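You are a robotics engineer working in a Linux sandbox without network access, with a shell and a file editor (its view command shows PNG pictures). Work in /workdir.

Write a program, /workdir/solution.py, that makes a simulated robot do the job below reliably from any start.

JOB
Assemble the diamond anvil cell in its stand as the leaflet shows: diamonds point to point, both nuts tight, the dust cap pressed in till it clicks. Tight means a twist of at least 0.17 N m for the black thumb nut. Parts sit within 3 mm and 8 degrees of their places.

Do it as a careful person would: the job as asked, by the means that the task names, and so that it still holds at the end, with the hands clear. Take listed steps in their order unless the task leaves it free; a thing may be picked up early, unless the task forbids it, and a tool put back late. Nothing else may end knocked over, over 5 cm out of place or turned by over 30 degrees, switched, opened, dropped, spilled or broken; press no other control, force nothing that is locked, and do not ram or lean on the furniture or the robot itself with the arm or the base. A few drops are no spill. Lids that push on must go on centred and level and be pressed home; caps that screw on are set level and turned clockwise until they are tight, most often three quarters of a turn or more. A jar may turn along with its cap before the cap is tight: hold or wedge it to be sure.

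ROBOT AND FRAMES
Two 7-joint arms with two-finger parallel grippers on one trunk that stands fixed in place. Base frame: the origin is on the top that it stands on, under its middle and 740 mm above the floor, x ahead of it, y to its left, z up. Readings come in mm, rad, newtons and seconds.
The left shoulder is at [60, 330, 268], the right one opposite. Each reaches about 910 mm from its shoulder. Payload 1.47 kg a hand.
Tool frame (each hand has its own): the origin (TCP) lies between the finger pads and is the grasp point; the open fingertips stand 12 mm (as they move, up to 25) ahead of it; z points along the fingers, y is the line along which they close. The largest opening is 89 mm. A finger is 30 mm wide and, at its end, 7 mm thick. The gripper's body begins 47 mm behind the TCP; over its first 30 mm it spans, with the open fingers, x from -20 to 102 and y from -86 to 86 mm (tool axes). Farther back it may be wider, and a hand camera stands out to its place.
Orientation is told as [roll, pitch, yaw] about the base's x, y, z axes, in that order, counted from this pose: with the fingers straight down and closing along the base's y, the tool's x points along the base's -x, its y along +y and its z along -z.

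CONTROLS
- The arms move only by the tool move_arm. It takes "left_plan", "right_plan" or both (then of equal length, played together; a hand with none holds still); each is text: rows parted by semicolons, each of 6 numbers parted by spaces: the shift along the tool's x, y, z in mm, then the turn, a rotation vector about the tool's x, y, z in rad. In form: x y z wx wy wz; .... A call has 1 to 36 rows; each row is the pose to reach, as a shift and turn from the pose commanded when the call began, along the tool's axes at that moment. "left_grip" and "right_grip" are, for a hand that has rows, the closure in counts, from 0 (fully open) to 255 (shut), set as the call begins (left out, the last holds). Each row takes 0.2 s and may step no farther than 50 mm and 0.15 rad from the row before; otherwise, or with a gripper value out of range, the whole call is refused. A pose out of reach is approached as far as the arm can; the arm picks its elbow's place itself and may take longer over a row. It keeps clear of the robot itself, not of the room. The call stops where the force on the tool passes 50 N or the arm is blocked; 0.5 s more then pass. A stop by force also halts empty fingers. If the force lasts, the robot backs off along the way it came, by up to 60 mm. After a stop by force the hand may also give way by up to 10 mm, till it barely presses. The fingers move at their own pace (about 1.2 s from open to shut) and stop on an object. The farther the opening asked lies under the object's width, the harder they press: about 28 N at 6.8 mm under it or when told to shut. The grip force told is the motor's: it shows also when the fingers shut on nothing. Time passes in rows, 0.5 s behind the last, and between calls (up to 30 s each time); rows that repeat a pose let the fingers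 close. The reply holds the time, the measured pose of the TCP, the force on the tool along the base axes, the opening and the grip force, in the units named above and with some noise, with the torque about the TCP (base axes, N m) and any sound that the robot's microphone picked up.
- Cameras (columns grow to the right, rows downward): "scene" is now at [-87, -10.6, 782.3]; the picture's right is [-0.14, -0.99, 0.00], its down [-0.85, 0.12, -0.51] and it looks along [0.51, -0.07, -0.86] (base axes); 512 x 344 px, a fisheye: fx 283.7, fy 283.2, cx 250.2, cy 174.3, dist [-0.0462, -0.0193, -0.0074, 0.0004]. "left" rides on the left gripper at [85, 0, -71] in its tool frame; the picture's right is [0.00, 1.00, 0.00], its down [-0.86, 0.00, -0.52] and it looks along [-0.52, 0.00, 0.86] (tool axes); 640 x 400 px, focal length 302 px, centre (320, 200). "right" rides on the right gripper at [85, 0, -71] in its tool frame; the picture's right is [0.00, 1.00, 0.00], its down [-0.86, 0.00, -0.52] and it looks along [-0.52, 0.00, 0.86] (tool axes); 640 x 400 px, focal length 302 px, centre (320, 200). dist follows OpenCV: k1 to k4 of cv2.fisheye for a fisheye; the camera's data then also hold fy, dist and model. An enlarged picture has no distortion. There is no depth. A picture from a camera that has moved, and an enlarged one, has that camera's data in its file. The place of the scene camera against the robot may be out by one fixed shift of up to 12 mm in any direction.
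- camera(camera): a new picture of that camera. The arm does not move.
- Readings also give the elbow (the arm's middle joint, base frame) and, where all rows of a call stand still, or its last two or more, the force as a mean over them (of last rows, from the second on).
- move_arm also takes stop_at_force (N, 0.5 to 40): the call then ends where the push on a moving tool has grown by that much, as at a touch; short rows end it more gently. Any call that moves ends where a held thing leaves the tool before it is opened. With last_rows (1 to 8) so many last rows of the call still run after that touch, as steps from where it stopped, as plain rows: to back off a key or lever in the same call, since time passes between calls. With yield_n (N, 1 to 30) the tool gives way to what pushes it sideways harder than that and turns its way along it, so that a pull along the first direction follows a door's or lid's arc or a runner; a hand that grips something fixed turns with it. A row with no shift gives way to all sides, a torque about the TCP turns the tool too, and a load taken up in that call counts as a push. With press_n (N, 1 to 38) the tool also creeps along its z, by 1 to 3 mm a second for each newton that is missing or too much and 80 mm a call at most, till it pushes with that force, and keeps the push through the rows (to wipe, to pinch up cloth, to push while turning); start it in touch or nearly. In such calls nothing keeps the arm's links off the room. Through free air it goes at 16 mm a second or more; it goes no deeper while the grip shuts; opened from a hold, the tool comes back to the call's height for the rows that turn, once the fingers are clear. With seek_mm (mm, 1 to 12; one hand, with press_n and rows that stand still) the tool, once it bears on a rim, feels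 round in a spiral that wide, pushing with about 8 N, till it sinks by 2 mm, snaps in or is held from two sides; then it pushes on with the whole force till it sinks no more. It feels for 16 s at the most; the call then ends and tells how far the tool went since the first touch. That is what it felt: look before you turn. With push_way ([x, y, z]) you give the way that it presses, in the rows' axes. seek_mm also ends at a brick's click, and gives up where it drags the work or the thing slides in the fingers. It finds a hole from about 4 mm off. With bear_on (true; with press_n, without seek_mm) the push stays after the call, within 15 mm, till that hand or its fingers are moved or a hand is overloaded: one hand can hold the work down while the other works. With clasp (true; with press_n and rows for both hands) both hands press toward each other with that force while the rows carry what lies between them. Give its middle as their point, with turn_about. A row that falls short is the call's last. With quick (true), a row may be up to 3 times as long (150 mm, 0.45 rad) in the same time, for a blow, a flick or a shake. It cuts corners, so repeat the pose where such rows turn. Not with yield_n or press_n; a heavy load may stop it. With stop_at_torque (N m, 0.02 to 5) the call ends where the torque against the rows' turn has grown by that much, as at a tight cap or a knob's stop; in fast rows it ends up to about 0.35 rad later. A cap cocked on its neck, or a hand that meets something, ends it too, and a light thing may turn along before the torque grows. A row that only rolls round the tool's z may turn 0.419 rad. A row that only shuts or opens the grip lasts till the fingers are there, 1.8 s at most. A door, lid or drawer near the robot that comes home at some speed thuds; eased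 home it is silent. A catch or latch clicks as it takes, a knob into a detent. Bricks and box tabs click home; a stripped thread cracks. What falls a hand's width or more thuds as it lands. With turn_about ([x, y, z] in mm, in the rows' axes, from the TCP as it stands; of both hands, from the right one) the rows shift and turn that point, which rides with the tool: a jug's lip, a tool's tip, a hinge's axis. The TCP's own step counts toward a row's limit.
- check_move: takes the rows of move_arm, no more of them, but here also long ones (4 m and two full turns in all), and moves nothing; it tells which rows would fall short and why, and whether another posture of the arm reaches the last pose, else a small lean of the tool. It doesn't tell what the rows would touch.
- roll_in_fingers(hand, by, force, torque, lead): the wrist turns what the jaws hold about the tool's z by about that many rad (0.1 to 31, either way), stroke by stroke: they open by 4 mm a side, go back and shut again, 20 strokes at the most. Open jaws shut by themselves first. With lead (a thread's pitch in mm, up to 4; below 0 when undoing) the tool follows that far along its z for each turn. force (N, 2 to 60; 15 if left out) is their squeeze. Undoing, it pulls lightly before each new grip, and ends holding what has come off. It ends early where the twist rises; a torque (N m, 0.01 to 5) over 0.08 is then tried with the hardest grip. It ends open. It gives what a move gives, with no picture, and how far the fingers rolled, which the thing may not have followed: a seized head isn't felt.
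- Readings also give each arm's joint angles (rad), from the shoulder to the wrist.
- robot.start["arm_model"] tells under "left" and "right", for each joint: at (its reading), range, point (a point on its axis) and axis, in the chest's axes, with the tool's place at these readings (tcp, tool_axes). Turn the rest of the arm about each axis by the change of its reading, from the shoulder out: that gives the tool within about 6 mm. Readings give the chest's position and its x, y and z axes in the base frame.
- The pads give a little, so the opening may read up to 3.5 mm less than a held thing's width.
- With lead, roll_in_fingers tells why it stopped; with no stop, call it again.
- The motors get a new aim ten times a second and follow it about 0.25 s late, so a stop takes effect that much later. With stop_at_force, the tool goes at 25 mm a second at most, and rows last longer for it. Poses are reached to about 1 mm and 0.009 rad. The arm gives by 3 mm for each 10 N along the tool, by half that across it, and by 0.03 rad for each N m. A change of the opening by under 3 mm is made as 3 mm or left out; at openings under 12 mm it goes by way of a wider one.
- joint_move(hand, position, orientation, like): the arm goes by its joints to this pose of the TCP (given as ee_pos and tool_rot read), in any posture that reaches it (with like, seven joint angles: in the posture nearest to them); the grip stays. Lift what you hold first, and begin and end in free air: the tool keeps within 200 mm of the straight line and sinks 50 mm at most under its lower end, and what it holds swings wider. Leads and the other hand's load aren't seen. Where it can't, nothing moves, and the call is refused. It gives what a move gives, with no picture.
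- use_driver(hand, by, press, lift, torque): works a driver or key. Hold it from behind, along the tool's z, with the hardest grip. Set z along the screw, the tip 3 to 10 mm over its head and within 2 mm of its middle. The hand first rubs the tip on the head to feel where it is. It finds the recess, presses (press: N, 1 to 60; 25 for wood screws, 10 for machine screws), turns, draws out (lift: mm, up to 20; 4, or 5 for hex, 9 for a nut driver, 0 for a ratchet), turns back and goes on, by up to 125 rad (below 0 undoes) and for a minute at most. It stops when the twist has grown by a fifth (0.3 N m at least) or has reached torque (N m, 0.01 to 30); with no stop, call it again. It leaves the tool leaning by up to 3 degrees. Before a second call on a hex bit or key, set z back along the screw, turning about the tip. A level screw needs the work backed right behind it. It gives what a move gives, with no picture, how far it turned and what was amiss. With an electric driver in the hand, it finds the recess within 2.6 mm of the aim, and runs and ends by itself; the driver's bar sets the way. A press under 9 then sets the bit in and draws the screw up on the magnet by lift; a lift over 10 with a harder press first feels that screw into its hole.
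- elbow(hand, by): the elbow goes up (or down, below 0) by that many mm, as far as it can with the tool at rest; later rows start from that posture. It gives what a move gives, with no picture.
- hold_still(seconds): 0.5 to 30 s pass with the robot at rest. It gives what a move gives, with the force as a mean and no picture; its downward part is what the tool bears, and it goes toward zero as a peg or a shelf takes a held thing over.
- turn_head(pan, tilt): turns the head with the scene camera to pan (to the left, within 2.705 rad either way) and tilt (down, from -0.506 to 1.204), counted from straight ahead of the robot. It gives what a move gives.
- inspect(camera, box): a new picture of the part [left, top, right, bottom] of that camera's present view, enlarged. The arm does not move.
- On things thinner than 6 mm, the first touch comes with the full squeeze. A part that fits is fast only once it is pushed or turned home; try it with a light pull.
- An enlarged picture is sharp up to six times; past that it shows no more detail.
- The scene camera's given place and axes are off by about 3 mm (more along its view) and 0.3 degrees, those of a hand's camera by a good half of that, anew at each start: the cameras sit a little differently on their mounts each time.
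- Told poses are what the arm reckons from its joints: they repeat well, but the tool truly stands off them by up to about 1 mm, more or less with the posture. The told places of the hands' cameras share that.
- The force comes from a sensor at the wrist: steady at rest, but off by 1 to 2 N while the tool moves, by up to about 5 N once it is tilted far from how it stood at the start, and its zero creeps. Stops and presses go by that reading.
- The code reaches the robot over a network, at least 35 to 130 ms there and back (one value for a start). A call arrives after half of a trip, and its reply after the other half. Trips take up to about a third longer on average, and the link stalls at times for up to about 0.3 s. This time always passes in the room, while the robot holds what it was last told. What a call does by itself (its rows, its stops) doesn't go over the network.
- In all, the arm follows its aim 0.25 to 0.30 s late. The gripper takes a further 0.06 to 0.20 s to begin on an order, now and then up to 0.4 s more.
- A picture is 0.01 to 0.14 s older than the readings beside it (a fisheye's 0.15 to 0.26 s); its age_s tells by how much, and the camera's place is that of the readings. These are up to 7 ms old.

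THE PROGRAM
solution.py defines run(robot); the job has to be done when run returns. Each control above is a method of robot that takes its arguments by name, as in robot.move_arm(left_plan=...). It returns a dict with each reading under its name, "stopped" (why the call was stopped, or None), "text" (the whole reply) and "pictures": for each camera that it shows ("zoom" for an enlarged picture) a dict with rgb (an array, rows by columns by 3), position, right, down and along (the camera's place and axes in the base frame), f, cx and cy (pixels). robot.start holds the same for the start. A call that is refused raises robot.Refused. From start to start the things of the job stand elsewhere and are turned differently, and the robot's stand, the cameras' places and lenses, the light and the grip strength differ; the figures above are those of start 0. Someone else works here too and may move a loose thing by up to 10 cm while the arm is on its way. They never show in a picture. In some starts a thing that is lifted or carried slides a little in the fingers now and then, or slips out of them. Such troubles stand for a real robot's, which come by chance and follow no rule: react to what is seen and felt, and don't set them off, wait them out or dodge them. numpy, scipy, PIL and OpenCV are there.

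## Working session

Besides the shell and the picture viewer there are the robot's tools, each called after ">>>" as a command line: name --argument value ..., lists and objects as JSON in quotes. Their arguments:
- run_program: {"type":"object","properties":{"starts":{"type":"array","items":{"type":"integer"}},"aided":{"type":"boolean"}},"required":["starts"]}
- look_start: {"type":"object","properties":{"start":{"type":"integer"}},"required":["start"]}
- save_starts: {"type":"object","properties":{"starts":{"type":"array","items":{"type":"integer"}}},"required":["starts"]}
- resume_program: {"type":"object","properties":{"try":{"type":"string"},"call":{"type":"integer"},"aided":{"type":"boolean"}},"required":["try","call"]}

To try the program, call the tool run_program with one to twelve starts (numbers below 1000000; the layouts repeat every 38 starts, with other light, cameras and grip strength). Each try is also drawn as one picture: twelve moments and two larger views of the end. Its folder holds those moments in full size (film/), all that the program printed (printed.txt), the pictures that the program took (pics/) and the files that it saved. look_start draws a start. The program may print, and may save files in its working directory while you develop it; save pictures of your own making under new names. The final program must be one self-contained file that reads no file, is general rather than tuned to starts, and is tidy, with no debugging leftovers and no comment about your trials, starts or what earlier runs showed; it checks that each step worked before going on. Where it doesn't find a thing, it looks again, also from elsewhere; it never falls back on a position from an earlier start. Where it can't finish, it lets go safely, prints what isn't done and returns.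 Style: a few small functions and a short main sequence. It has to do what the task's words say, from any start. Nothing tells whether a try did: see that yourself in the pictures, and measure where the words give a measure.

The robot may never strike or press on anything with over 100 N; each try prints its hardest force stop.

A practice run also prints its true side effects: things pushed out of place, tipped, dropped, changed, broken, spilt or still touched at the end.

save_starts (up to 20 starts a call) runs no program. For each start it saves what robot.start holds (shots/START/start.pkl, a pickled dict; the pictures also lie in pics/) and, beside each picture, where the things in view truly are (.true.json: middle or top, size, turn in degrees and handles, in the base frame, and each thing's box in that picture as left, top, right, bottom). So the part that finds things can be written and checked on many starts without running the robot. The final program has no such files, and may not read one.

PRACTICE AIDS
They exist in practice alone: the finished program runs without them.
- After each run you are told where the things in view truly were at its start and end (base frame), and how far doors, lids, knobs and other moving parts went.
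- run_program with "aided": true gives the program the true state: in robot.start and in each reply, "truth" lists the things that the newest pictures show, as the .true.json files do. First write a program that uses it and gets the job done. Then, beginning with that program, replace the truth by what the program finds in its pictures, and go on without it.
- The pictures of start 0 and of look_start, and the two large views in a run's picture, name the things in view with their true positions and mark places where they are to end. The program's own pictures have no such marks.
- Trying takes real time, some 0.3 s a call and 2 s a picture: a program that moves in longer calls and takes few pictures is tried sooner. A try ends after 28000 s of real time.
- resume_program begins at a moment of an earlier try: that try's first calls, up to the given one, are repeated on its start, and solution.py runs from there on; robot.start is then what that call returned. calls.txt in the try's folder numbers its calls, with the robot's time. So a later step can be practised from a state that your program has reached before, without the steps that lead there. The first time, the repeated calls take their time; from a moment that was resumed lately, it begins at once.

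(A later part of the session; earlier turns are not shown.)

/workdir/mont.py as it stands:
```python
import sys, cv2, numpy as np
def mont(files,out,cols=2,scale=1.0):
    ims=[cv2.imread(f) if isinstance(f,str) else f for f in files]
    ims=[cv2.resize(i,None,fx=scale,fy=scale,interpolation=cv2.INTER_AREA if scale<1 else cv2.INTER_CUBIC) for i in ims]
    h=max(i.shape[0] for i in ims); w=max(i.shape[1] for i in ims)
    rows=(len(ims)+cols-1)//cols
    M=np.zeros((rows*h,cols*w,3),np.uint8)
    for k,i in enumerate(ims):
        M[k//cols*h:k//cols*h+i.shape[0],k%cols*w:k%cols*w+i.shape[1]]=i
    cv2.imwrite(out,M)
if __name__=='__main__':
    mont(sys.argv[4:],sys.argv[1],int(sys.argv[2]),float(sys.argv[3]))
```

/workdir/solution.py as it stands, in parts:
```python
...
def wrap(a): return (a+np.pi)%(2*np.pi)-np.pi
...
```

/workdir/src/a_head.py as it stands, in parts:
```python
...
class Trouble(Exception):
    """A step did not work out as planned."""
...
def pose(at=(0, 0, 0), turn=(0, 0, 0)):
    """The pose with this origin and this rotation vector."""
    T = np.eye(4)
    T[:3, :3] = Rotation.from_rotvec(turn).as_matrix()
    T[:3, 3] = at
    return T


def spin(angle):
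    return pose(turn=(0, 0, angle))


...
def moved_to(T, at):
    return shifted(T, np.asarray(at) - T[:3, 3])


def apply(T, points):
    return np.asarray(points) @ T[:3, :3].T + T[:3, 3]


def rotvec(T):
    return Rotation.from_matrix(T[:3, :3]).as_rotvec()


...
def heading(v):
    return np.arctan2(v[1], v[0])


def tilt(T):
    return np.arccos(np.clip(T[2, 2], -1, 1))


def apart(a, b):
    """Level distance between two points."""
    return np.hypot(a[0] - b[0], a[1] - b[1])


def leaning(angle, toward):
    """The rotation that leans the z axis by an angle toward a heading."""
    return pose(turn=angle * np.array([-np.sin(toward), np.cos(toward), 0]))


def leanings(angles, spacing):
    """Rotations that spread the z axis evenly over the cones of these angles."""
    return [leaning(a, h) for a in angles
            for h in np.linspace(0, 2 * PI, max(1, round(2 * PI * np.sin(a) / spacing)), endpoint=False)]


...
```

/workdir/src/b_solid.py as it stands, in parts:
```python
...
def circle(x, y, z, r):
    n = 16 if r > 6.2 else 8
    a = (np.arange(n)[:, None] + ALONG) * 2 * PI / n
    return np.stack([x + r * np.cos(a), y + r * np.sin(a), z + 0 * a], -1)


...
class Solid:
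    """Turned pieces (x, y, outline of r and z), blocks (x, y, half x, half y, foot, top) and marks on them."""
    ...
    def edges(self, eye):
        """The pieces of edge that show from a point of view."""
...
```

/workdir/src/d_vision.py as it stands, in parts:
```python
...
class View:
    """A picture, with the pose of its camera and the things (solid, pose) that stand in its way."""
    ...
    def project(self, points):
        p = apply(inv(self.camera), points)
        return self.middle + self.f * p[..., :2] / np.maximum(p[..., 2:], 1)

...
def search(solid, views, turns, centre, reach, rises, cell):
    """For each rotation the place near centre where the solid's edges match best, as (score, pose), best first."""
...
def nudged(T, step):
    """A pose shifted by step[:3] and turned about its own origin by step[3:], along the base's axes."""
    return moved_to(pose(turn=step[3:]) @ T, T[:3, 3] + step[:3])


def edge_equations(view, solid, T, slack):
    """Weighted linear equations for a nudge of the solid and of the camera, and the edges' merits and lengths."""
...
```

View /workdir/v/a.png

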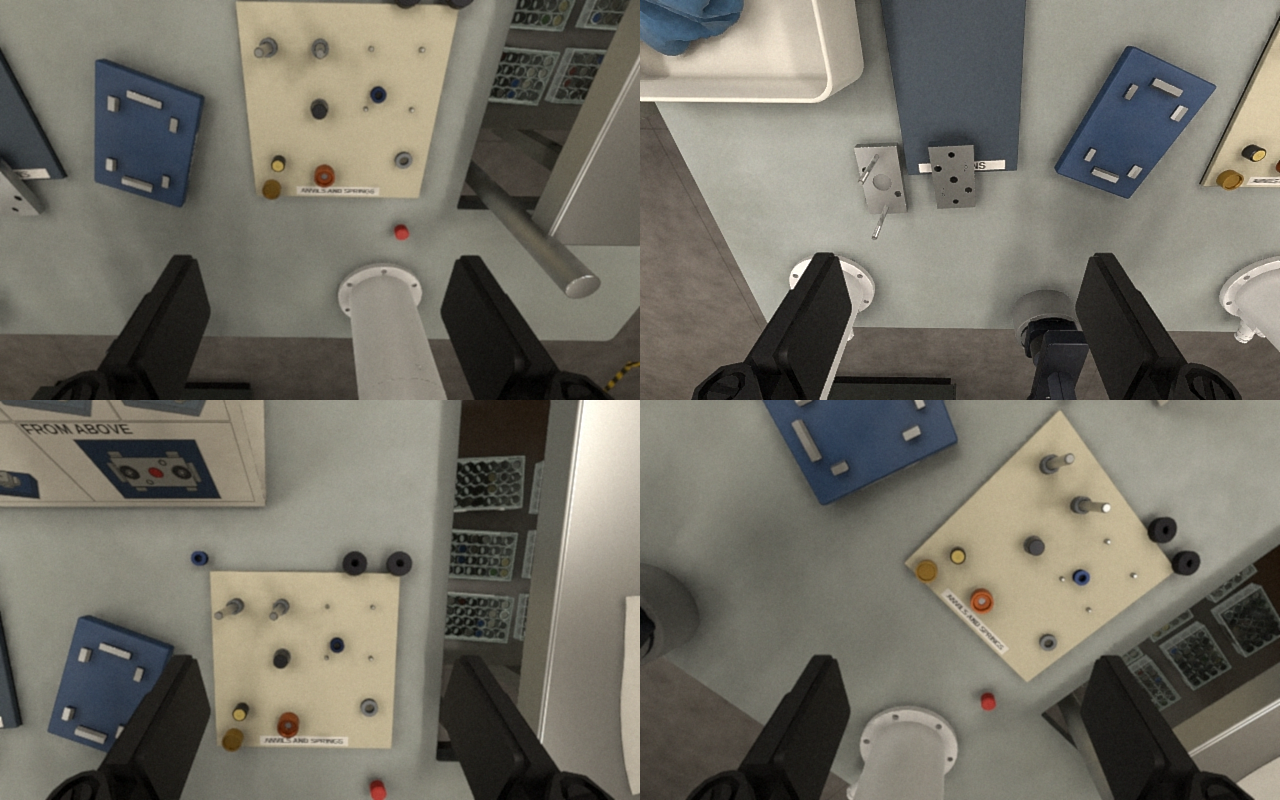

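View /workdir/v/b.png

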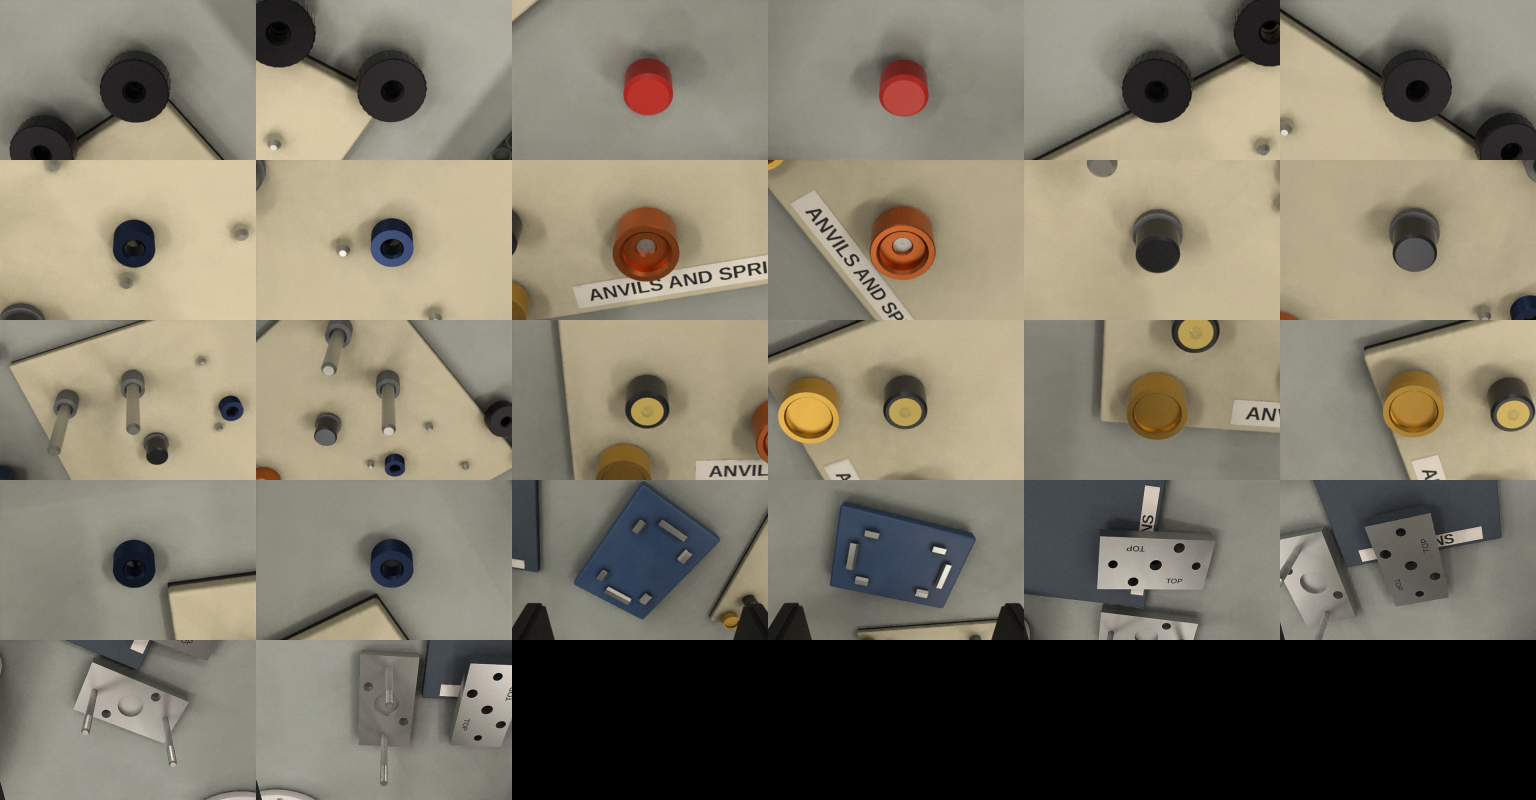

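```bash
cd /workdir && cat > src/c_models.py <<'EOF'


def turned(*outline, marks=()):
    return Solid([(0, 0, outline)], marks=marks)


def mirrored(*upper):
    """An outline whose lower half mirrors this upper half."""
    return [*upper, *[(r, -z) for r, z in upper[::-1]]]


SIDES = (1, -1)
STUD_X, PIN_XY = 34, 16.5
PIN_HOLES = [circle(s * PIN_XY, s * PIN_XY, 12, 4.3) for s in SIDES]
STAND = Solid(blocks=[(0, 0, 70, 50, 0, 17), *[(s * 51, 0, 3, 16, 17, 25) for s in SIDES],
                      *[(s * 35, t * 30, 7, 3, 17, 25) for s in SIDES for t in SIDES]])
STUDDED = Solid([(s * STUD_X, 0, [(0, 76.3), (2, 76.3), (2.9, 75.3), (2.9, 12), (0, 12)]) for s in SIDES],
                [(0, 0, 45, 24, 0, 12)], [circle(0, 0, 12, 11.3), *PIN_HOLES])
DRILLED = Solid([], [(0, 0, 45, 24, 0, 12)],
                [circle(0, 0, 12, 4.85), *[circle(s * STUD_X, 0, 12, 3.65) for s in SIDES], *PIN_HOLES])
ROCKER = turned((0, 3), (8.3, 3), (8.3, 5.3), (9, 6), (11, 6), (11, -4.5), (9.3, -6), (0, -6))
ANVIL = turned(*mirrored((0, 7.2), (7, 7.2), (8, 6)), marks=[circle(0, 0, 7.25, 5.87)])
GASKET = turned(*mirrored((0, 0.1), (3.5, 0.1), (3.5, 2), (8.35, 2), (8.35, 5.8), (9.55, 7), (11.65, 7), (12, 6.6)))
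SPRING = turned(*mirrored((3.45, 3.5), (4.35, 4.5), (7.8, 4.5)), marks=[circle(0, 0, s * 1.5, 7.8) for s in SIDES])
NUT = turned((3.35, 6.4), (4.35, 7.5), (12.15, 7.5), (12.6, 6.6), (12.6, -1.9), (12.15, -2.8), (7, -2.8), (7, -7.5),
             (4.35, -7.5), (3.35, -6.4))
CAP = turned((0, 9.3), (7.5, 9.3), (9, 7.8), (9, -3.3), (4.55, -3.3), (4.55, -8.3), (3.5, -9.3), (0, -9.3))
PIN = turned(*mirrored((0, 30), (2.7, 30), (4, 28.2)))
EOF
cat > src/e_arm.py <<'EOF'


# ---------------------------------------------------------------- the arms

DOWN = pose(turn=(0, PI, 0))
LENS = np.array([85.0, 0, -71])
LENS_AXES = np.array([[0, 1, 0], [-0.8564, 0, -0.5163], [-0.5163, 0, 0.8564]])


def tool(at, yaw, pitch=0):
    """A pose of the tool with its fingers down; a positive pitch swings the camera's side up."""
    return pose(at) @ spin(yaw) @ pose(turn=(0, pitch, 0)) @ DOWN


def lean_and_yaw(T):
    """A tool's rotation as a turn about the vertical, followed by a lean (a level rotation vector)."""
    upright = T @ DOWN
    lean = leaning(tilt(upright), heading(upright[:3, 2]))
    return rotvec(lean), heading((inv(lean) @ upright)[:3, 0])


def along(T, by):
    return T @ pose((0, 0, by))


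def tip(opening):
    """How far the fingertips stand ahead of the TCP."""
    return np.interp(opening, (0, 12, 26, 33, 47, 61, 75, 89), (24.6, 25.5, 25.5, 24.9, 23.5, 21.2, 17.3, 12.5))


class Arm:
    def __init__(self, robot, name):
        self.robot, self.name = robot, name
        self.side = 1 if name == "left" else -1
        self.shoulder = np.array([60, 330 * self.side, 268])
        self.mount = np.eye(4)
        self.read(robot.start)

    def read(self, reply):
        self.reply = reply
        self.pose = pose(reply[self.name + "_ee_pos"], Rotation.from_euler("xyz", reply[self.name + "_tool_rot"]).as_rotvec()) @ DOWN
        self.aim = self.pose
        self.opening = reply[self.name + "_gripper_width"]
        self.wrist = self.side * reply[self.name + "_joint angles"][6]
        return reply

    def outward(self, point):
        """The yaw in the middle of the wrist's range, with the hand over this point."""
        return heading(point - self.shoulder) + PI

    def rows(self, poses):
        steps = [inv(self.aim) @ T for T in poses]
        return {self.name + "_plan": "; ".join(" ".join(f"{v:.4f}" for v in (*S[:3, 3], *rotvec(S))) for S in steps)}

    def play(self, poses, opening=None, **options):
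        """One call of move_arm. The aim is kept by reckoning, since the pose that is read jitters about it."""
        if opening is not None:
            options[self.name + "_grip"] = round(255 * (1 - np.clip(opening / 88.7, 0, 1)))
        trust = max(0.3, 1 - 60 / (60 + norm(poses[-1][:3, 3] - self.aim[:3, 3])))
        reply = self.read(self.robot.move_arm(**self.rows(poses), **options))
        off = inv(poses[-1]) @ self.pose
        if not reply["stopped"] and "press_n" not in options and norm(off[:3, 3]) < 2.5 and norm(rotvec(off)) < 0.03:
            self.aim = poses[-1] @ pose(trust * off[:3, 3], trust * rotvec(off))
        return reply

    def path(self, goals, stride, turn):
        """Poses that lead through the goals in short steps, with the wrist kept inside its range."""
        lean, yaw = lean_and_yaw(self.aim)
        at, poses = self.aim[:3, 3], []
        yaw += 2 * PI * round((self.wrist + self.outward(at) - yaw) / (2 * PI))
        for goal in goals:
            (new_lean, new_yaw), to = lean_and_yaw(goal), goal[:3, 3]
            new_yaw = self.outward(to) + wrap(new_yaw - self.outward(to))
            n = int(max(norm(to - at) / stride, np.hypot(norm(new_lean - lean), new_yaw - yaw) / turn)) + 1
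            poses += [pose(at + k * (to - at), lean + k * (new_lean - lean)) @ spin(yaw + k * (new_yaw - yaw)) @ DOWN
                      for k in np.arange(1, n + 1) / n]
            at, lean, yaw = to, new_lean, new_yaw
        return poses

    def go(self, *goals, stride=40, opening=None):
        poses = self.path(goals, stride, 0.13)
        poses.append(poses[-1])
        for first in range(0, len(poses), 22):
            if self.play(poses[first:first + 22], opening, stop_at_force=None)["stopped"]:
                raise Trouble(f"the {self.name} arm was stopped: {self.reply['stopped']}")

    def feel(self, goal, force, **options):
        """Go toward a pose till something pushes back. Tells whether something did."""
        return bool(self.play(self.path([goal], 4, 0.05)[:36], stop_at_force=force, **options)["stopped"])

    def grip(self, opening):
        self.play([self.aim], opening)

    def view(self, centre=None, half=None):
        """A picture from the hand's camera: the whole, or an enlarged part that spans half to each side of a point."""
        if centre is None:
            return View(self.robot.camera(camera=self.name)["pictures"][self.name], self.mount)
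        p = LENS_AXES @ (apply(inv(self.pose), centre) - LENS)
        middle, size = (320, 200) + 302 * p[:2] / p[2], 302 * half * norm(p) / p[2] ** 2
        box = np.clip([*(middle - size), *(middle + size)], 0, (640, 400, 640, 400))
        return View(self.robot.inspect(camera=self.name, box=[int(v) for v in box])["pictures"]["zoom"], self.mount)


def viewpoint(point, distance, yaw, slant, pitch=0):
    """The tool's pose from which its camera sees a point at a slant from the fingers' direction."""
    T = tool((0, 0, 0), yaw, pitch)
    return moved_to(T, point - apply(T, LENS + distance * np.array([-np.sin(slant), 0, np.cos(slant)])))
EOF
sed -i 's/, opening, stop_at_force=None)/, opening)/' src/e_arm.py
cat > devlib.py <<'EOF'

import pickle
np.set_printoptions(precision=2, suppress=True, linewidth=170)
LOG=[]
class Spy:
    def __init__(s,robot): s.robot=robot; s.start=robot.start; s.Refused=robot.Refused; s.truth=robot.start.get('truth',[]); s.n=0
    def __getattr__(s,k):
        f=getattr(s.robot,k)
        def g(**kw):
            r=f(**kw); s.n+=1; s.last=r
            if r.get('pictures'): s.truth=r.get('truth',s.truth)
            return r
        return g
def keep(tag,views,**kw):
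    LOG.append(dict(tag=tag,views=[dict(rgb=v.rgb.astype('u1'),f=v.f,middle=v.middle,told=v.told,camera=v.camera) for v in views],**kw)); pickle.dump(LOG,open('log.pkl','wb'))
def true(robot,word):
    return [t for t in robot.truth if word in t['name'] and 'size' in t]
EOF
cat > x1.py <<'EOF'
def calibrate(views, T):
    x=np.zeros(12); stiff=np.diag(1/np.square([20,20,.05,1e-4,1e-4,.2,3,3,3,.006,.006,.006]))
    for s in [*np.geomspace(3,.15,12),.12,.12]:
        for v in views: v.camera=v.told@pose(x[6:9],x[9:])
        rows,merit,ln=map(np.concatenate,zip(*[edge_equations(v,STAND,T,s) for v in views]))
        step=np.linalg.solve(rows[:,:12].T@rows[:,:12]+stiff,rows[:,:12].T@rows[:,12]-stiff@x)
        T=nudged(T,step[:6]); x+=step
    return T,x[6:],merit@ln/ln.sum()
def run(robot):
    robot=Spy(robot)
    L,R=Arm(robot,'left'),Arm(robot,'right')
    t=true(robot,'stand')[0]; T0=pose((*t['centre'][:2],0),(0,0,np.radians(t['yaw']))); c=T0[:3,3]+(0,0,20)
    home={A:tool((300,330*A.side,260),PI) for A in (L,R)}
    for A in (L,R): A.go(home[A])
    r=robot.check_move(**R.rows(R.path([tool((100,-300,30),PI)],150,1))); print({k:v for k,v in r.items() if k!='truth'})
    r=robot.check_move(**R.rows(R.path([tool((400,-300,30),PI,1.1)],150,1))); print({k:v for k,v in r.items() if k!='truth'})
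    r=robot.check_move(**R.rows(R.path([tool((400,-300,30),0.2,1.1)],150,1))); print({k:v for k,v in r.items() if k!='truth'})
    for A in (L,R):
        views=[]
        for dy,dist,slant,pitch in [(-2.4,230,.3,0),(-1.6,290,.55,0),(-.8,230,.3,0),(0,260,.55,.5),(.8,290,.3,0),(1.6,250,.55,0),(2.4,230,.3,0),(0,230,.3,0)]:
            A.go(viewpoint(c,dist,A.outward(c)+dy,slant,pitch)); views.append(A.view(c,85))
        T,m,sh=calibrate(views,T0)
        print(A.name,T[:3,3],np.degrees(heading(T[:3,0])),m[:3],m[3:]*1000,sh)
        for v in views:
            S,_,sh=fit(STAND,[v],T,.7,(5,5,.01,1e-4,1e-4,.1)); S2,_,sh2=fit(STAND,[v],T,.7,(5,5,5,1e-4,1e-4,.1)); print('  ',S[:3,3]-T[:3,3],'%.1f'%(1000*rotvec(S@inv(T))[2]),'%.2f'%sh,S2[:3,3]-T[:3,3],'%.2f'%sh2)
        keep(A.name,views,T=T,m=m)
        A.go(home[A])
EOF
cat > mk.sh <<'EOF'
#!/bin/bash
# usage: mk.sh [extra files]: core sources + extras -> solution.py
cd /workdir; cat src/[a-e]_*.py "$@" > solution.py; python3 -m py_compile solution.py
EOF
chmod +x mk.sh; ./mk.sh devlib.py x1.py
```

```text
(no output)
```

>>> run_program --starts '[15,16]' --aided true

```text
start 15: the program ran to its end; ended at 68 s after 42 calls; force stops 0; side effects: none; picture: runs/012_start15/film.png
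truly, at the start (base frame, mm): blue loading stand middle [310.0, -52.0, 13.0], turned -6.0 degrees; studded platen middle [382.0, 119.0, 46.0], turned 92.0 degrees; drilled platen middle [268.0, 191.0, 13.0], turned 65.0 degrees; copper gasket ring middle [232.0, -248.0, 15.0], turned -126.0 degrees; guide pin middle [371.0, -184.0, 38.0], turned 90.0 degrees; blue spring stack middle [401.0, -279.0, 13.0], turned -1.0 degrees; guide pin middle [370.0, -232.0, 38.0], turned 90.0 degrees; black thumb nut middle [352.0, -293.0, 16.0], turned -24.0 degrees; black thumb nut middle [378.0, -353.0, 16.0], turned 35.0 degrees; sponge middle [480.0, -601.0, 126.0]; anvil cell leaflet middle [591.0, -81.0, 133.0], turned -94.0 degrees; sponge middle [589.0, -611.0, 126.0]; lint-free cloth middle [287.0, -581.0, 111.0], its own corners [[376.0, -654.0, 111.0], [359.0, -497.0, 112.0], [203.0, -511.0, 113.0], [219.0, -667.0, 111.0]], 100% lying open; platen board middle [324.0, 117.0, 4.0], turned -88.0 degrees; service report middle [511.0, -805.0, 110.0], its own corners [[406.0, -730.0, 110.0], [405.0, -878.0, 110.0], [615.0, -880.0, 110.0], [616.0, -732.0, 111.0]], 100% lying open; anvil board middle [306.0, -255.0, 11.0], turned -90.0 degrees
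truly, at the end (base frame, mm): blue loading stand middle [310.0, -52.0, 13.0], turned -6.0 degrees; brass rocker middle [188.0, -155.0, 6.0], turned 47.0 degrees; diamond anvil middle [280.0, -218.0, 16.0], turned -13.0 degrees; studded platen middle [382.0, 119.0, 46.0], turned 92.0 degrees; drilled platen middle [268.0, 191.0, 13.0], turned 65.0 degrees; diamond anvil middle [314.0, -231.0, 18.0], turned 90.0 degrees; copper gasket ring middle [232.0, -248.0, 15.0], turned -126.0 degrees; guide pin middle [371.0, -184.0, 38.0], turned 90.0 degrees; blue spring stack middle [401.0, -279.0, 13.0], turned -1.0 degrees; guide pin middle [370.0, -232.0, 38.0], turned 90.0 degrees; blue spring stack middle [340.0, -335.0, 13.0], turned -94.0 degrees; black thumb nut middle [352.0, -293.0, 16.0], turned -24.0 degrees; black thumb nut middle [378.0, -353.0, 16.0], turned 35.0 degrees; red dust cap middle [209.0, -347.0, 17.0], turned 167.0 degrees; anvil board middle [306.0, -255.0, 11.0], turned -90.0 degrees; lint-free cloth middle [287.0, -581.0, 111.0], its own corners [[376.0, -654.0, 111.0], [359.0, -497.0, 112.0], [203.0, -511.0, 113.0], [219.0, -667.0, 111.0]], 100% lying open
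{'stopped': None, 'text': "right hand would fall short: row 2, 3 (row 2: the arm would meet the robot's body; short by 40.0 mm and 0.0 rad; no clear posture reaches the last pose from here)", 'right hand would fall short': "row 2, 3 (row 2: the arm would meet the robot's body; short by 40.0 mm and 0.0 rad; no clear posture reaches the last pose from here)", 'pictures': {}}
{'stopped': None, 'text': "right hand would fall short: row 2 (row 2: the arm would meet the robot's body; short by 116.0 mm and 0.506 rad; another posture of the arm reaches the last pose)", 'right hand would fall short': "row 2 (row 2: the arm would meet the robot's body; short by 116.0 mm and 0.506 rad; another posture of the arm reaches the last pose)", 'pictures': {}}
{'stopped': None, 'text': 'every row is in reach', 'every row is in reach': '', 'pictures': {}}
left [309.   -51.79  -0.14] -6.009904786301102 [-3.44 -1.2   0.26] [ 3.01  4.89 -3.55] 0.8940424859124508
   [-0.06  0.11 -0.  ] 1.0 0.94 [-0.04  0.1  -0.09] 0.94
   [-0.07 -0.07 -0.  ] -1.2 0.89 [ 0.01 -0.01 -0.15] 0.89
   [-0.05  0.08  0.  ] -0.3 0.93 [-0.05  0.06  0.07] 0.93
   [ 0.    0.07 -0.01] -0.7 0.92 [-0.01  0.08 -0.39] 0.94
   [-0.08  0.05  0.01] 0.6 0.91 [0.05 0.02 0.45] 0.93
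   [ 0.11 -0.01  0.01] 1.2 0.95 [0.28 0.12 0.36] 0.97
   [-0.03 -0.17  0.01] 0.2 0.97 [-0.03 -0.12  0.2 ] 0.97
   [ 0.42 -0.07  0.01] 0.3 0.93 [ 0.46 -0.13  0.28] 0.94
right [309.71 -51.23  -0.11] -6.258760541315157 [ 1.49 -0.06 -4.74] [0.05 0.98 4.42] 0.8558604047971795
   [ 0.01 -0.1   0.  ] 0.5 0.89 [ 0.01 -0.13  0.08] 0.89
   [ 0.15 -0.03  0.01] -0.3 0.77 [ 0.61 -0.56  1.05] 0.85
   [-0.13  0.02  0.  ] 0.7 0.90 [-0.08  0.02  0.2 ] 0.91
   [-0.07  0.02 -0.  ] -1.1 0.92 [-0.08  0.01 -0.25] 0.93
   [-0.08  0.23 -0.  ] -0.1 0.89 [-0.07  0.16 -0.24] 0.90
   [0.19 0.09 0.01] -0.1 0.87 [-0.01  0.27  0.44] 0.89
   [ 0.03 -0.07 -0.01] -0.5 0.88 [ 0.2  -0.05 -0.57] 0.92
   [ 0.04 -0.13 -0.  ] 1.0 0.94 [ 0.03 -0.15 -0.06] 0.94

start 16: the program ran to its end; ended at 70 s after 42 calls; force stops 0; side effects: none; picture: runs/012_start16/film.png
truly, at the start (base frame, mm): blue loading stand middle [339.0, -50.0, 13.0], turned -68.0 degrees; brass rocker middle [202.0, -261.0, 14.0], turned 57.0 degrees; studded platen middle [354.0, 164.0, 46.0], turned -126.0 degrees; drilled platen middle [222.0, 173.0, 14.0], turned 66.0 degrees; copper gasket ring middle [203.0, -178.0, 15.0], turned -104.0 degrees; guide pin middle [357.0, -186.0, 38.0], turned 86.0 degrees; blue spring stack middle [341.0, -321.0, 13.0], turned -50.0 degrees; guide pin middle [354.0, -234.0, 38.0], turned 86.0 degrees; black thumb nut middle [387.0, -232.0, 16.0], turned -9.0 degrees; black thumb nut middle [375.0, -373.0, 8.0], turned -109.0 degrees; anvil cell leaflet middle [562.0, -42.0, 133.0], turned -85.0 degrees; sponge middle [487.0, -592.0, 126.0]; lint-free cloth middle [294.0, -579.0, 111.0], its own corners [[385.0, -648.0, 111.0], [364.0, -492.0, 112.0], [208.0,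 -511.0, 113.0], [229.0, -667.0, 111.0]], 100% lying open; sponge middle [597.0, -599.0, 126.0]; platen board middle [295.0, 139.0, 4.0], turned -101.0 degrees; blue lab t-shirt middle [514.0, 346.0, 48.0], its own corners (two of the hem, then the upper outer ends) [[512.0, 440.0, 8.0], [532.0, 334.0, 6.0], [389.0, 434.0, 16.0], [578.0, 411.0, 5.0]], the middle of its top edge [474.0, 237.0, 8.0], 12% lying open
truly, at the end (base frame, mm): blue loading stand middle [339.0, -50.0, 13.0], turned -68.0 degrees; brass rocker middle [202.0, -261.0, 14.0], turned 57.0 degrees; diamond anvil middle [246.0, -166.0, 16.0], turned 166.0 degrees; studded platen middle [354.0, 164.0, 46.0], turned -126.0 degrees; drilled platen middle [222.0, 173.0, 14.0], turned 66.0 degrees; diamond anvil middle [298.0, -231.0, 18.0], turned 86.0 degrees; copper gasket ring middle [203.0, -178.0, 15.0], turned -104.0 degrees; guide pin middle [357.0, -186.0, 38.0], turned 86.0 degrees; blue spring stack middle [341.0, -321.0, 13.0], turned -50.0 degrees; guide pin middle [354.0, -234.0, 38.0], turned 86.0 degrees; blue spring stack middle [273.0, -366.0, 5.0], turned 32.0 degrees; black thumb nut middle [387.0, -232.0, 16.0], turned -9.0 degrees; black thumb nut middle [375.0, -373.0, 8.0], turned -109.0 degrees; red dust cap middle [103.0, -226.0, 9.0], turned 116.0 degrees; anvil board middle [288.0, -254.0, 11.0], turned -94.0 degrees; lint-free cloth middle [294.0, -579.0, 111.0], its own corners [[385.0, -648.0, 111.0], [364.0, -492.0, 112.0], [208.0, -511.0, 113.0], [229.0, -667.0, 111.0]], 100% lying open
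{'stopped': None, 'text': "right hand would fall short: row 2, 3 (row 2: the arm would meet the robot's body; short by 40.0 mm and 0.0 rad; no clear posture reaches the last pose from here)", 'right hand would fall short': "row 2, 3 (row 2: the arm would meet the robot's body; short by 40.0 mm and 0.0 rad; no clear posture reaches the last pose from here)", 'pictures': {}}
{'stopped': None, 'text': "right hand would fall short: row 2 (row 2: the arm would meet the robot's body; short by 116.0 mm and 0.506 rad; another posture of the arm reaches the last pose)", 'right hand would fall short': "row 2 (row 2: the arm would meet the robot's body; short by 116.0 mm and 0.506 rad; another posture of the arm reaches the last pose)", 'pictures': {}}
{'stopped': None, 'text': 'every row is in reach', 'every row is in reach': '', 'pictures': {}}
left [338.54 -50.27  -0.08] -68.45828900187952 [-0.56 -0.15 -0.17] [-3.69 -3.89  0.42] 0.895418979757309
   [ 0.03 -0.05 -0.01] -0.0 0.96 [ 0.11 -0.06 -0.29] 0.98
   [0.03 0.02 0.  ] -0.2 0.87 [ 0.   -0.    0.05] 0.88
   [-0.05 -0.07 -0.  ] -0.5 0.96 [-0.04 -0.03 -0.14] 0.96
   [-0.13 -0.06 -0.01] 0.9 0.96 [-0.14 -0.05 -0.28] 0.97
   [ 0.19 -0.11  0.  ] -0.0 0.95 [ 0.19 -0.11  0.01] 0.95
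   [-0.4  -0.02  0.  ] 1.7 0.83 [-0.26  0.06  0.15] 0.83
   [ 0.07  0.02 -0.  ] -0.2 0.98 [ 0.06  0.01 -0.04] 0.98
   [-0.01  0.17  0.  ] -0.3 0.92 [0.02 0.13 0.18] 0.92
right [339.07 -49.66   0.34] -68.15079588844215 [-0.95  0.52 -2.62] [ 0.16  3.01 -1.18] 0.8714392766039963
   [ 0.16 -0.35 -0.01] 1.1 0.88 [ 0.17 -0.17 -0.6 ] 0.93
   [-0.15 -0.04  0.  ] 0.5 0.81 [-0.09 -0.11  0.13] 0.81
   [-0.    0.    0.01] 0.6 0.92 [0.06 0.01 0.25] 0.93
   [0.05 0.16 0.  ] -0.5 0.93 [0.05 0.16 0.03] 0.93
   [-0.06 -0.01 -0.  ] 0.2 0.94 [-0.05 -0.05 -0.16] 0.95
   [-0.01 -0.11 -0.  ] -0.5 0.92 [-0.01 -0.12 -0.  ] 0.92
   [0.15 0.21 0.  ] -0.3 0.95 [0.12 0.21 0.12] 0.96
   [-0.06 -0.02  0.  ] 0.3 0.92 [-0.04  0.01  0.14] 0.92
```

```bash
cd /workdir
cat > x2.py <<'EOF'
def calibrate(A, T):
    views=[]; c=T[:3,3]+(0,0,20)
    for dy,dist,slant,pitch in [(-2.4,230,.3,0),(-1.6,290,.55,0),(-.8,230,.3,0),(0,260,.55,.5),(.8,290,.3,0),(1.6,250,.55,0),(2.4,230,.3,0)]:
        A.go(viewpoint(c,dist,A.outward(c)+dy,slant,pitch)); views.append(A.view(c,85))
    x=np.zeros(12); stiff=np.diag(1/np.square([20,20,.05,1e-4,1e-4,.2,3,3,3,.006,.006,.006]))
    for s in [*np.geomspace(3,.15,12),.12,.12]:
        for v in views: v.camera=v.told@pose(x[6:9],x[9:])
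        rows,merit,ln=map(np.concatenate,zip(*[edge_equations(v,STAND,T,s) for v in views]))
        step=np.linalg.solve(rows[:,:12].T@rows[:,:12]+stiff,rows[:,:12].T@rows[:,12]-stiff@x)
        T=nudged(T,step[:6]); x+=step
    A.mount=pose(x[6:9],x[9:]); A.stand=T; print(A.name,x[6:9],x[9:]*1000,T[:3,3])
def fingers(w): return Solid(blocks=[(0,s*(w/2+5),15,5,-40,tip(w)) for s in SIDES])
def show(T): return '%s %s'%(T[:3,3],np.degrees(rotvec(T)))
def look(A,solid,T,half,tag,n=2):
    c=T[:3,3]; views=[]
    for k in (-.6,.6)[:n]:
        A.go(viewpoint(c,230,A.outward(c)+k,.45)); views.append(A.view(c,half))
    if solid is DRILLED: T=search(solid,views,[l@T for l in leanings([0,.07,.14,.21],.07)],c,4,np.arange(-4,5.),1)[0][1]
    T,sc,sh=fit(solid,views,T,1.0); keep(tag,views,T=T); print(tag,'seen',show(T),'share %.2f'%sh)
    return T
def stack(robot,A):
    c=A.stand[:3,3]+(0,0,55); views=[]
    for k in (-.7,.7):
        A.go(viewpoint(c,270,A.outward(c)+k,.55,-.15)); views.append(A.view(c,75))
    keep('stack',views,stand=A.stand,truth=robot.truth)
    for t in robot.truth:
        if 'size' in t and apart(t['centre'],c)<45: print('   true',t['name'],np.array(t['centre']),t['yaw'],t['tilt'],t['size'])
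def do(robot,A,tag,word,solid,width,tipz,seat,gyaw=None,pyaw=0,pick=lambda t:True,then=None):
    t=[t for t in TR if word in t['name'] and pick(t)][0]; TR.remove(t)
    big=solid in(STUDDED,DRILLED)
    T=pose(t['centre'],(0,0,np.radians(t['yaw'])*big))@pose((0,0,-38 if solid is STUDDED else -6 if big else 0))
    if t['tilt']>170: T=T@pose(turn=(PI,0,0))
    T=look(A,solid,T,65 if big else 45 if solid is PIN else 28,tag)
    if T[2,2]<0: U=T@pose(turn=(PI,0,0))
    else: U=T
    if not big: U=pose(U[:3,3])
    o=A.outward(T[:3,3])
    yaw=wrap(o-heading(U[:3,0]),PI) if big else 0
    yaw=(o-heading(U[:3,0])-yaw) if big else (o if gyaw is None else gyaw)
    G=U@tool((0,0,tipz+tip(width)),yaw)
    A.go(along(G,-110),along(G,-25),opening=width+12)
    if A.feel(G,6): print('  stopped going down',A.pose[:3,3]-G[:3,3],A.reply['stopped'])
    A.grip(0); held=inv(A.pose)@T; print('  width',A.opening,A.reply[A.name+'_grasp_force'],A.reply[A.name+'_force'],'told',show(inv(G)@A.pose))
    A.go(along(G,-20),stride=10); A.go(moved_to(G,(*G[:2,3],150))); print('  lifted',A.opening,A.reply[A.name+'_mean force'])
    S=A.stand@pose(seat); o=A.outward(S[:3,3]); y=heading(S[:3,0])+pyaw; y=o+wrap(y-o,PI)
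    P=tool(S[:3,3]+(0,0,tipz+tip(width)),y)
    A.go(moved_to(P,(*P[:2,3],150)))
    v=A.view(apply(A.pose@held,(0,0,0)),60 if big else 35 if solid is PIN else 20); v.blockers=[(fingers(width),A.pose)]
    H,sc,sh=fit(solid,[v],A.pose@held,.7,(2,.5,2,.05,.05,.05)); keep(tag+' held',[v],T=H,hand=A.pose,held=held,width=width)
    print('  in hand',(inv(A.pose)@H)[:3,3]-held[:3,3],np.degrees(rotvec(inv(A.pose)@H@inv(held))),'share %.2f'%sh)
    drop={STUDDED:20,ROCKER:15,ANVIL:15,GASKET:18,PIN:25,DRILLED:40,SPRING:28,NUT:20,CAP:18}[solid]
    A.go(along(P,-drop))
    hit=A.feel(along(P,8),4); print('  hit',hit,'off',A.pose[:3,3]-P[:3,3],A.reply[A.name+'_force'],A.reply['text'][-200:] if 'sound' in A.reply['text'] else '')
    if then: then(A)
    else:
        A.play([A.aim]*3,press_n=10); print('  pressed',A.pose[:3,3]-P[:3,3],A.reply[A.name+'_force'],A.reply['stopped'],[ (k,v) for k,v in A.reply.items() if not k.startswith(('left','right','truth','pict','text','chest','head'))])
    A.grip(width+9); A.go(moved_to(A.aim,(*P[:2,3],150)))
    stack(robot,A)
def run(robot):
    global TR
    robot=Spy(robot)
    L,R=Arm(robot,'left'),Arm(robot,'right')
    t=true(robot,'stand')[0]; T0=pose((*t['centre'][:2],0),(0,0,np.radians(t['yaw'])))
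    home={A:tool((300,330*A.side,260),PI) for A in (L,R)}
    L.go(tool((330,130,260),PI)); L.view(); TR=true(robot,'platen'); L.go(home[L])
    R.go(tool((360,-240,280),PI)); R.view(); TR+=[t for t in true(robot,'') if 'platen' not in t['name']]; R.go(home[R])
    TR=[t for t in TR if 'board' not in t['name']]
    calibrate(R,T0); R.go(home[R]); calibrate(L,T0)
    do(robot,L,'studded','studded',STUDDED,48,5,(0,0,17)); L.go(home[L])
    do(robot,R,'rocker','rocker',ROCKER,22,-.5,(0,0,31))
    do(robot,R,'anvil1','anvil',ANVIL,16,-1,(0,0,41.5),pick=lambda t:t['tilt']<90)
    do(robot,R,'gasket','gasket',GASKET,24,-3,(0,0,51))
    do(robot,R,'anvil2','anvil',ANVIL,16,0,(0,0,60))
    do(robot,R,'pin1','pin',PIN,8,20,(16.5,16.5,49),pyaw=PI/4)
    do(robot,R,'pin2','pin',PIN,8,20,(-16.5,-16.5,49),pyaw=PI/4); R.go(home[R])
    do(robot,L,'drilled','drilled',DRILLED,48,3,(0,0,64)); L.go(home[L])
    do(robot,R,'spring1','spring',SPRING,15.6,-1,(34,0,80))
    do(robot,R,'spring2','spring',SPRING,15.6,-1,(-34,0,80))
    def screw(A):
        for k in range(3):
            r=A.read(robot.roll_in_fingers(hand=A.name,by=31,lead=1,torque=.3)); print(r['text'])
            break
    do(robot,R,'nut1','nut',NUT,25,0,(34,0,99),then=screw)
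    do(robot,R,'nut2','nut',NUT,25,0,(-34,0,99),then=screw)
EOF
./mk.sh devlib.py x2.py
```

```text
(no output)
```

>>> run_program --starts '[15]' --aided true

```text
start 15: the program crashed; ended at 81 s after 48 calls; force stops 0; side effects: dac lower is still touched; picture: runs/013_start15/film.png
truly, at the start (base frame, mm): blue loading stand middle [310.0, -52.0, 13.0], turned -6.0 degrees; studded platen middle [382.0, 119.0, 46.0], turned 92.0 degrees; drilled platen middle [268.0, 191.0, 13.0], turned 65.0 degrees; copper gasket ring middle [232.0, -248.0, 15.0], turned -126.0 degrees; guide pin middle [371.0, -184.0, 38.0], turned 90.0 degrees; blue spring stack middle [401.0, -279.0, 13.0], turned -1.0 degrees; guide pin middle [370.0, -232.0, 38.0], turned 90.0 degrees; black thumb nut middle [352.0, -293.0, 16.0], turned -24.0 degrees; black thumb nut middle [378.0, -353.0, 16.0], turned 35.0 degrees; sponge middle [480.0, -601.0, 126.0]; anvil cell leaflet middle [591.0, -81.0, 133.0], turned -94.0 degrees; sponge middle [589.0, -611.0, 126.0]; lint-free cloth middle [287.0, -581.0, 111.0], its own corners [[376.0, -654.0, 111.0], [359.0, -497.0, 112.0], [203.0, -511.0, 113.0], [219.0, -667.0, 111.0]], 100% lying open; platen board middle [324.0, 117.0, 4.0], turned -88.0 degrees; service report middle [511.0, -805.0, 110.0], its own corners [[406.0, -730.0, 110.0], [405.0, -878.0, 110.0], [615.0, -880.0, 110.0], [616.0, -732.0, 111.0]], 100% lying open; anvil board middle [306.0, -255.0, 11.0], turned -90.0 degrees
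truly, at the end (base frame, mm): blue loading stand middle [310.0, -52.0, 13.0], turned -6.0 degrees; brass rocker middle [188.0, -155.0, 6.0], turned 47.0 degrees; diamond anvil middle [280.0, -218.0, 16.0], turned -13.0 degrees; studded platen middle [382.0, 119.0, 158.0], turned 92.0 degrees; drilled platen middle [268.0, 191.0, 13.0], turned 65.0 degrees; diamond anvil middle [314.0, -231.0, 18.0], turned 90.0 degrees; copper gasket ring middle [232.0, -248.0, 15.0], turned -126.0 degrees; guide pin middle [371.0, -184.0, 38.0], turned 90.0 degrees; blue spring stack middle [401.0, -279.0, 13.0], turned -1.0 degrees; guide pin middle [370.0, -232.0, 38.0], turned 90.0 degrees; blue spring stack middle [340.0, -335.0, 13.0], turned -94.0 degrees; black thumb nut middle [352.0, -293.0, 16.0], turned -24.0 degrees; black thumb nut middle [378.0, -353.0, 16.0], turned 35.0 degrees; red dust cap middle [209.0, -347.0, 17.0], turned 167.0 degrees; platen board middle [324.0, 117.0, 4.0], turned -88.0 degrees; anvil board middle [306.0, -255.0, 11.0], turned -90.0 degrees
right [ 2.33  0.5  -4.34] [ 2.78 -1.46  1.2 ] [309.74 -51.2   -0.32]
left [-3.34 -0.67  0.25] [ 4.08  4.67 -3.23] [309.09 -51.68   0.11]
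studded seen [382.07 118.84   9.35] [-0.13  0.17 91.84] share 0.79
  width 48.0 28.0 [-2.0, 0.4, 1.5] told [-0.47  0.27 -0.11] [ 0.02 -0.02  0.23]
Traceback (most recent call last):
  File "solution.py", line 498, in run
    do(robot,L,'studded','studded',STUDDED,48,5,(0,0,17)); L.go(home[L])
    ~~^^^^^^^^^^^^^^^^^^^^^^^^^^^^^^^^^^^^^^^^^^^^^^^^^^^
  File "solution.py", line 473, in do
    A.go(along(G,-20),stride=10); A.go(moved_to(G,(*G[:2,3],150))); print('  lifted',A.opening,A.reply[A.name+'_mean force'])
                                                                                               ~~~~~~~^^^^^^^^^^^^^^^^^^^^^^
KeyError: 'left_mean force'
```

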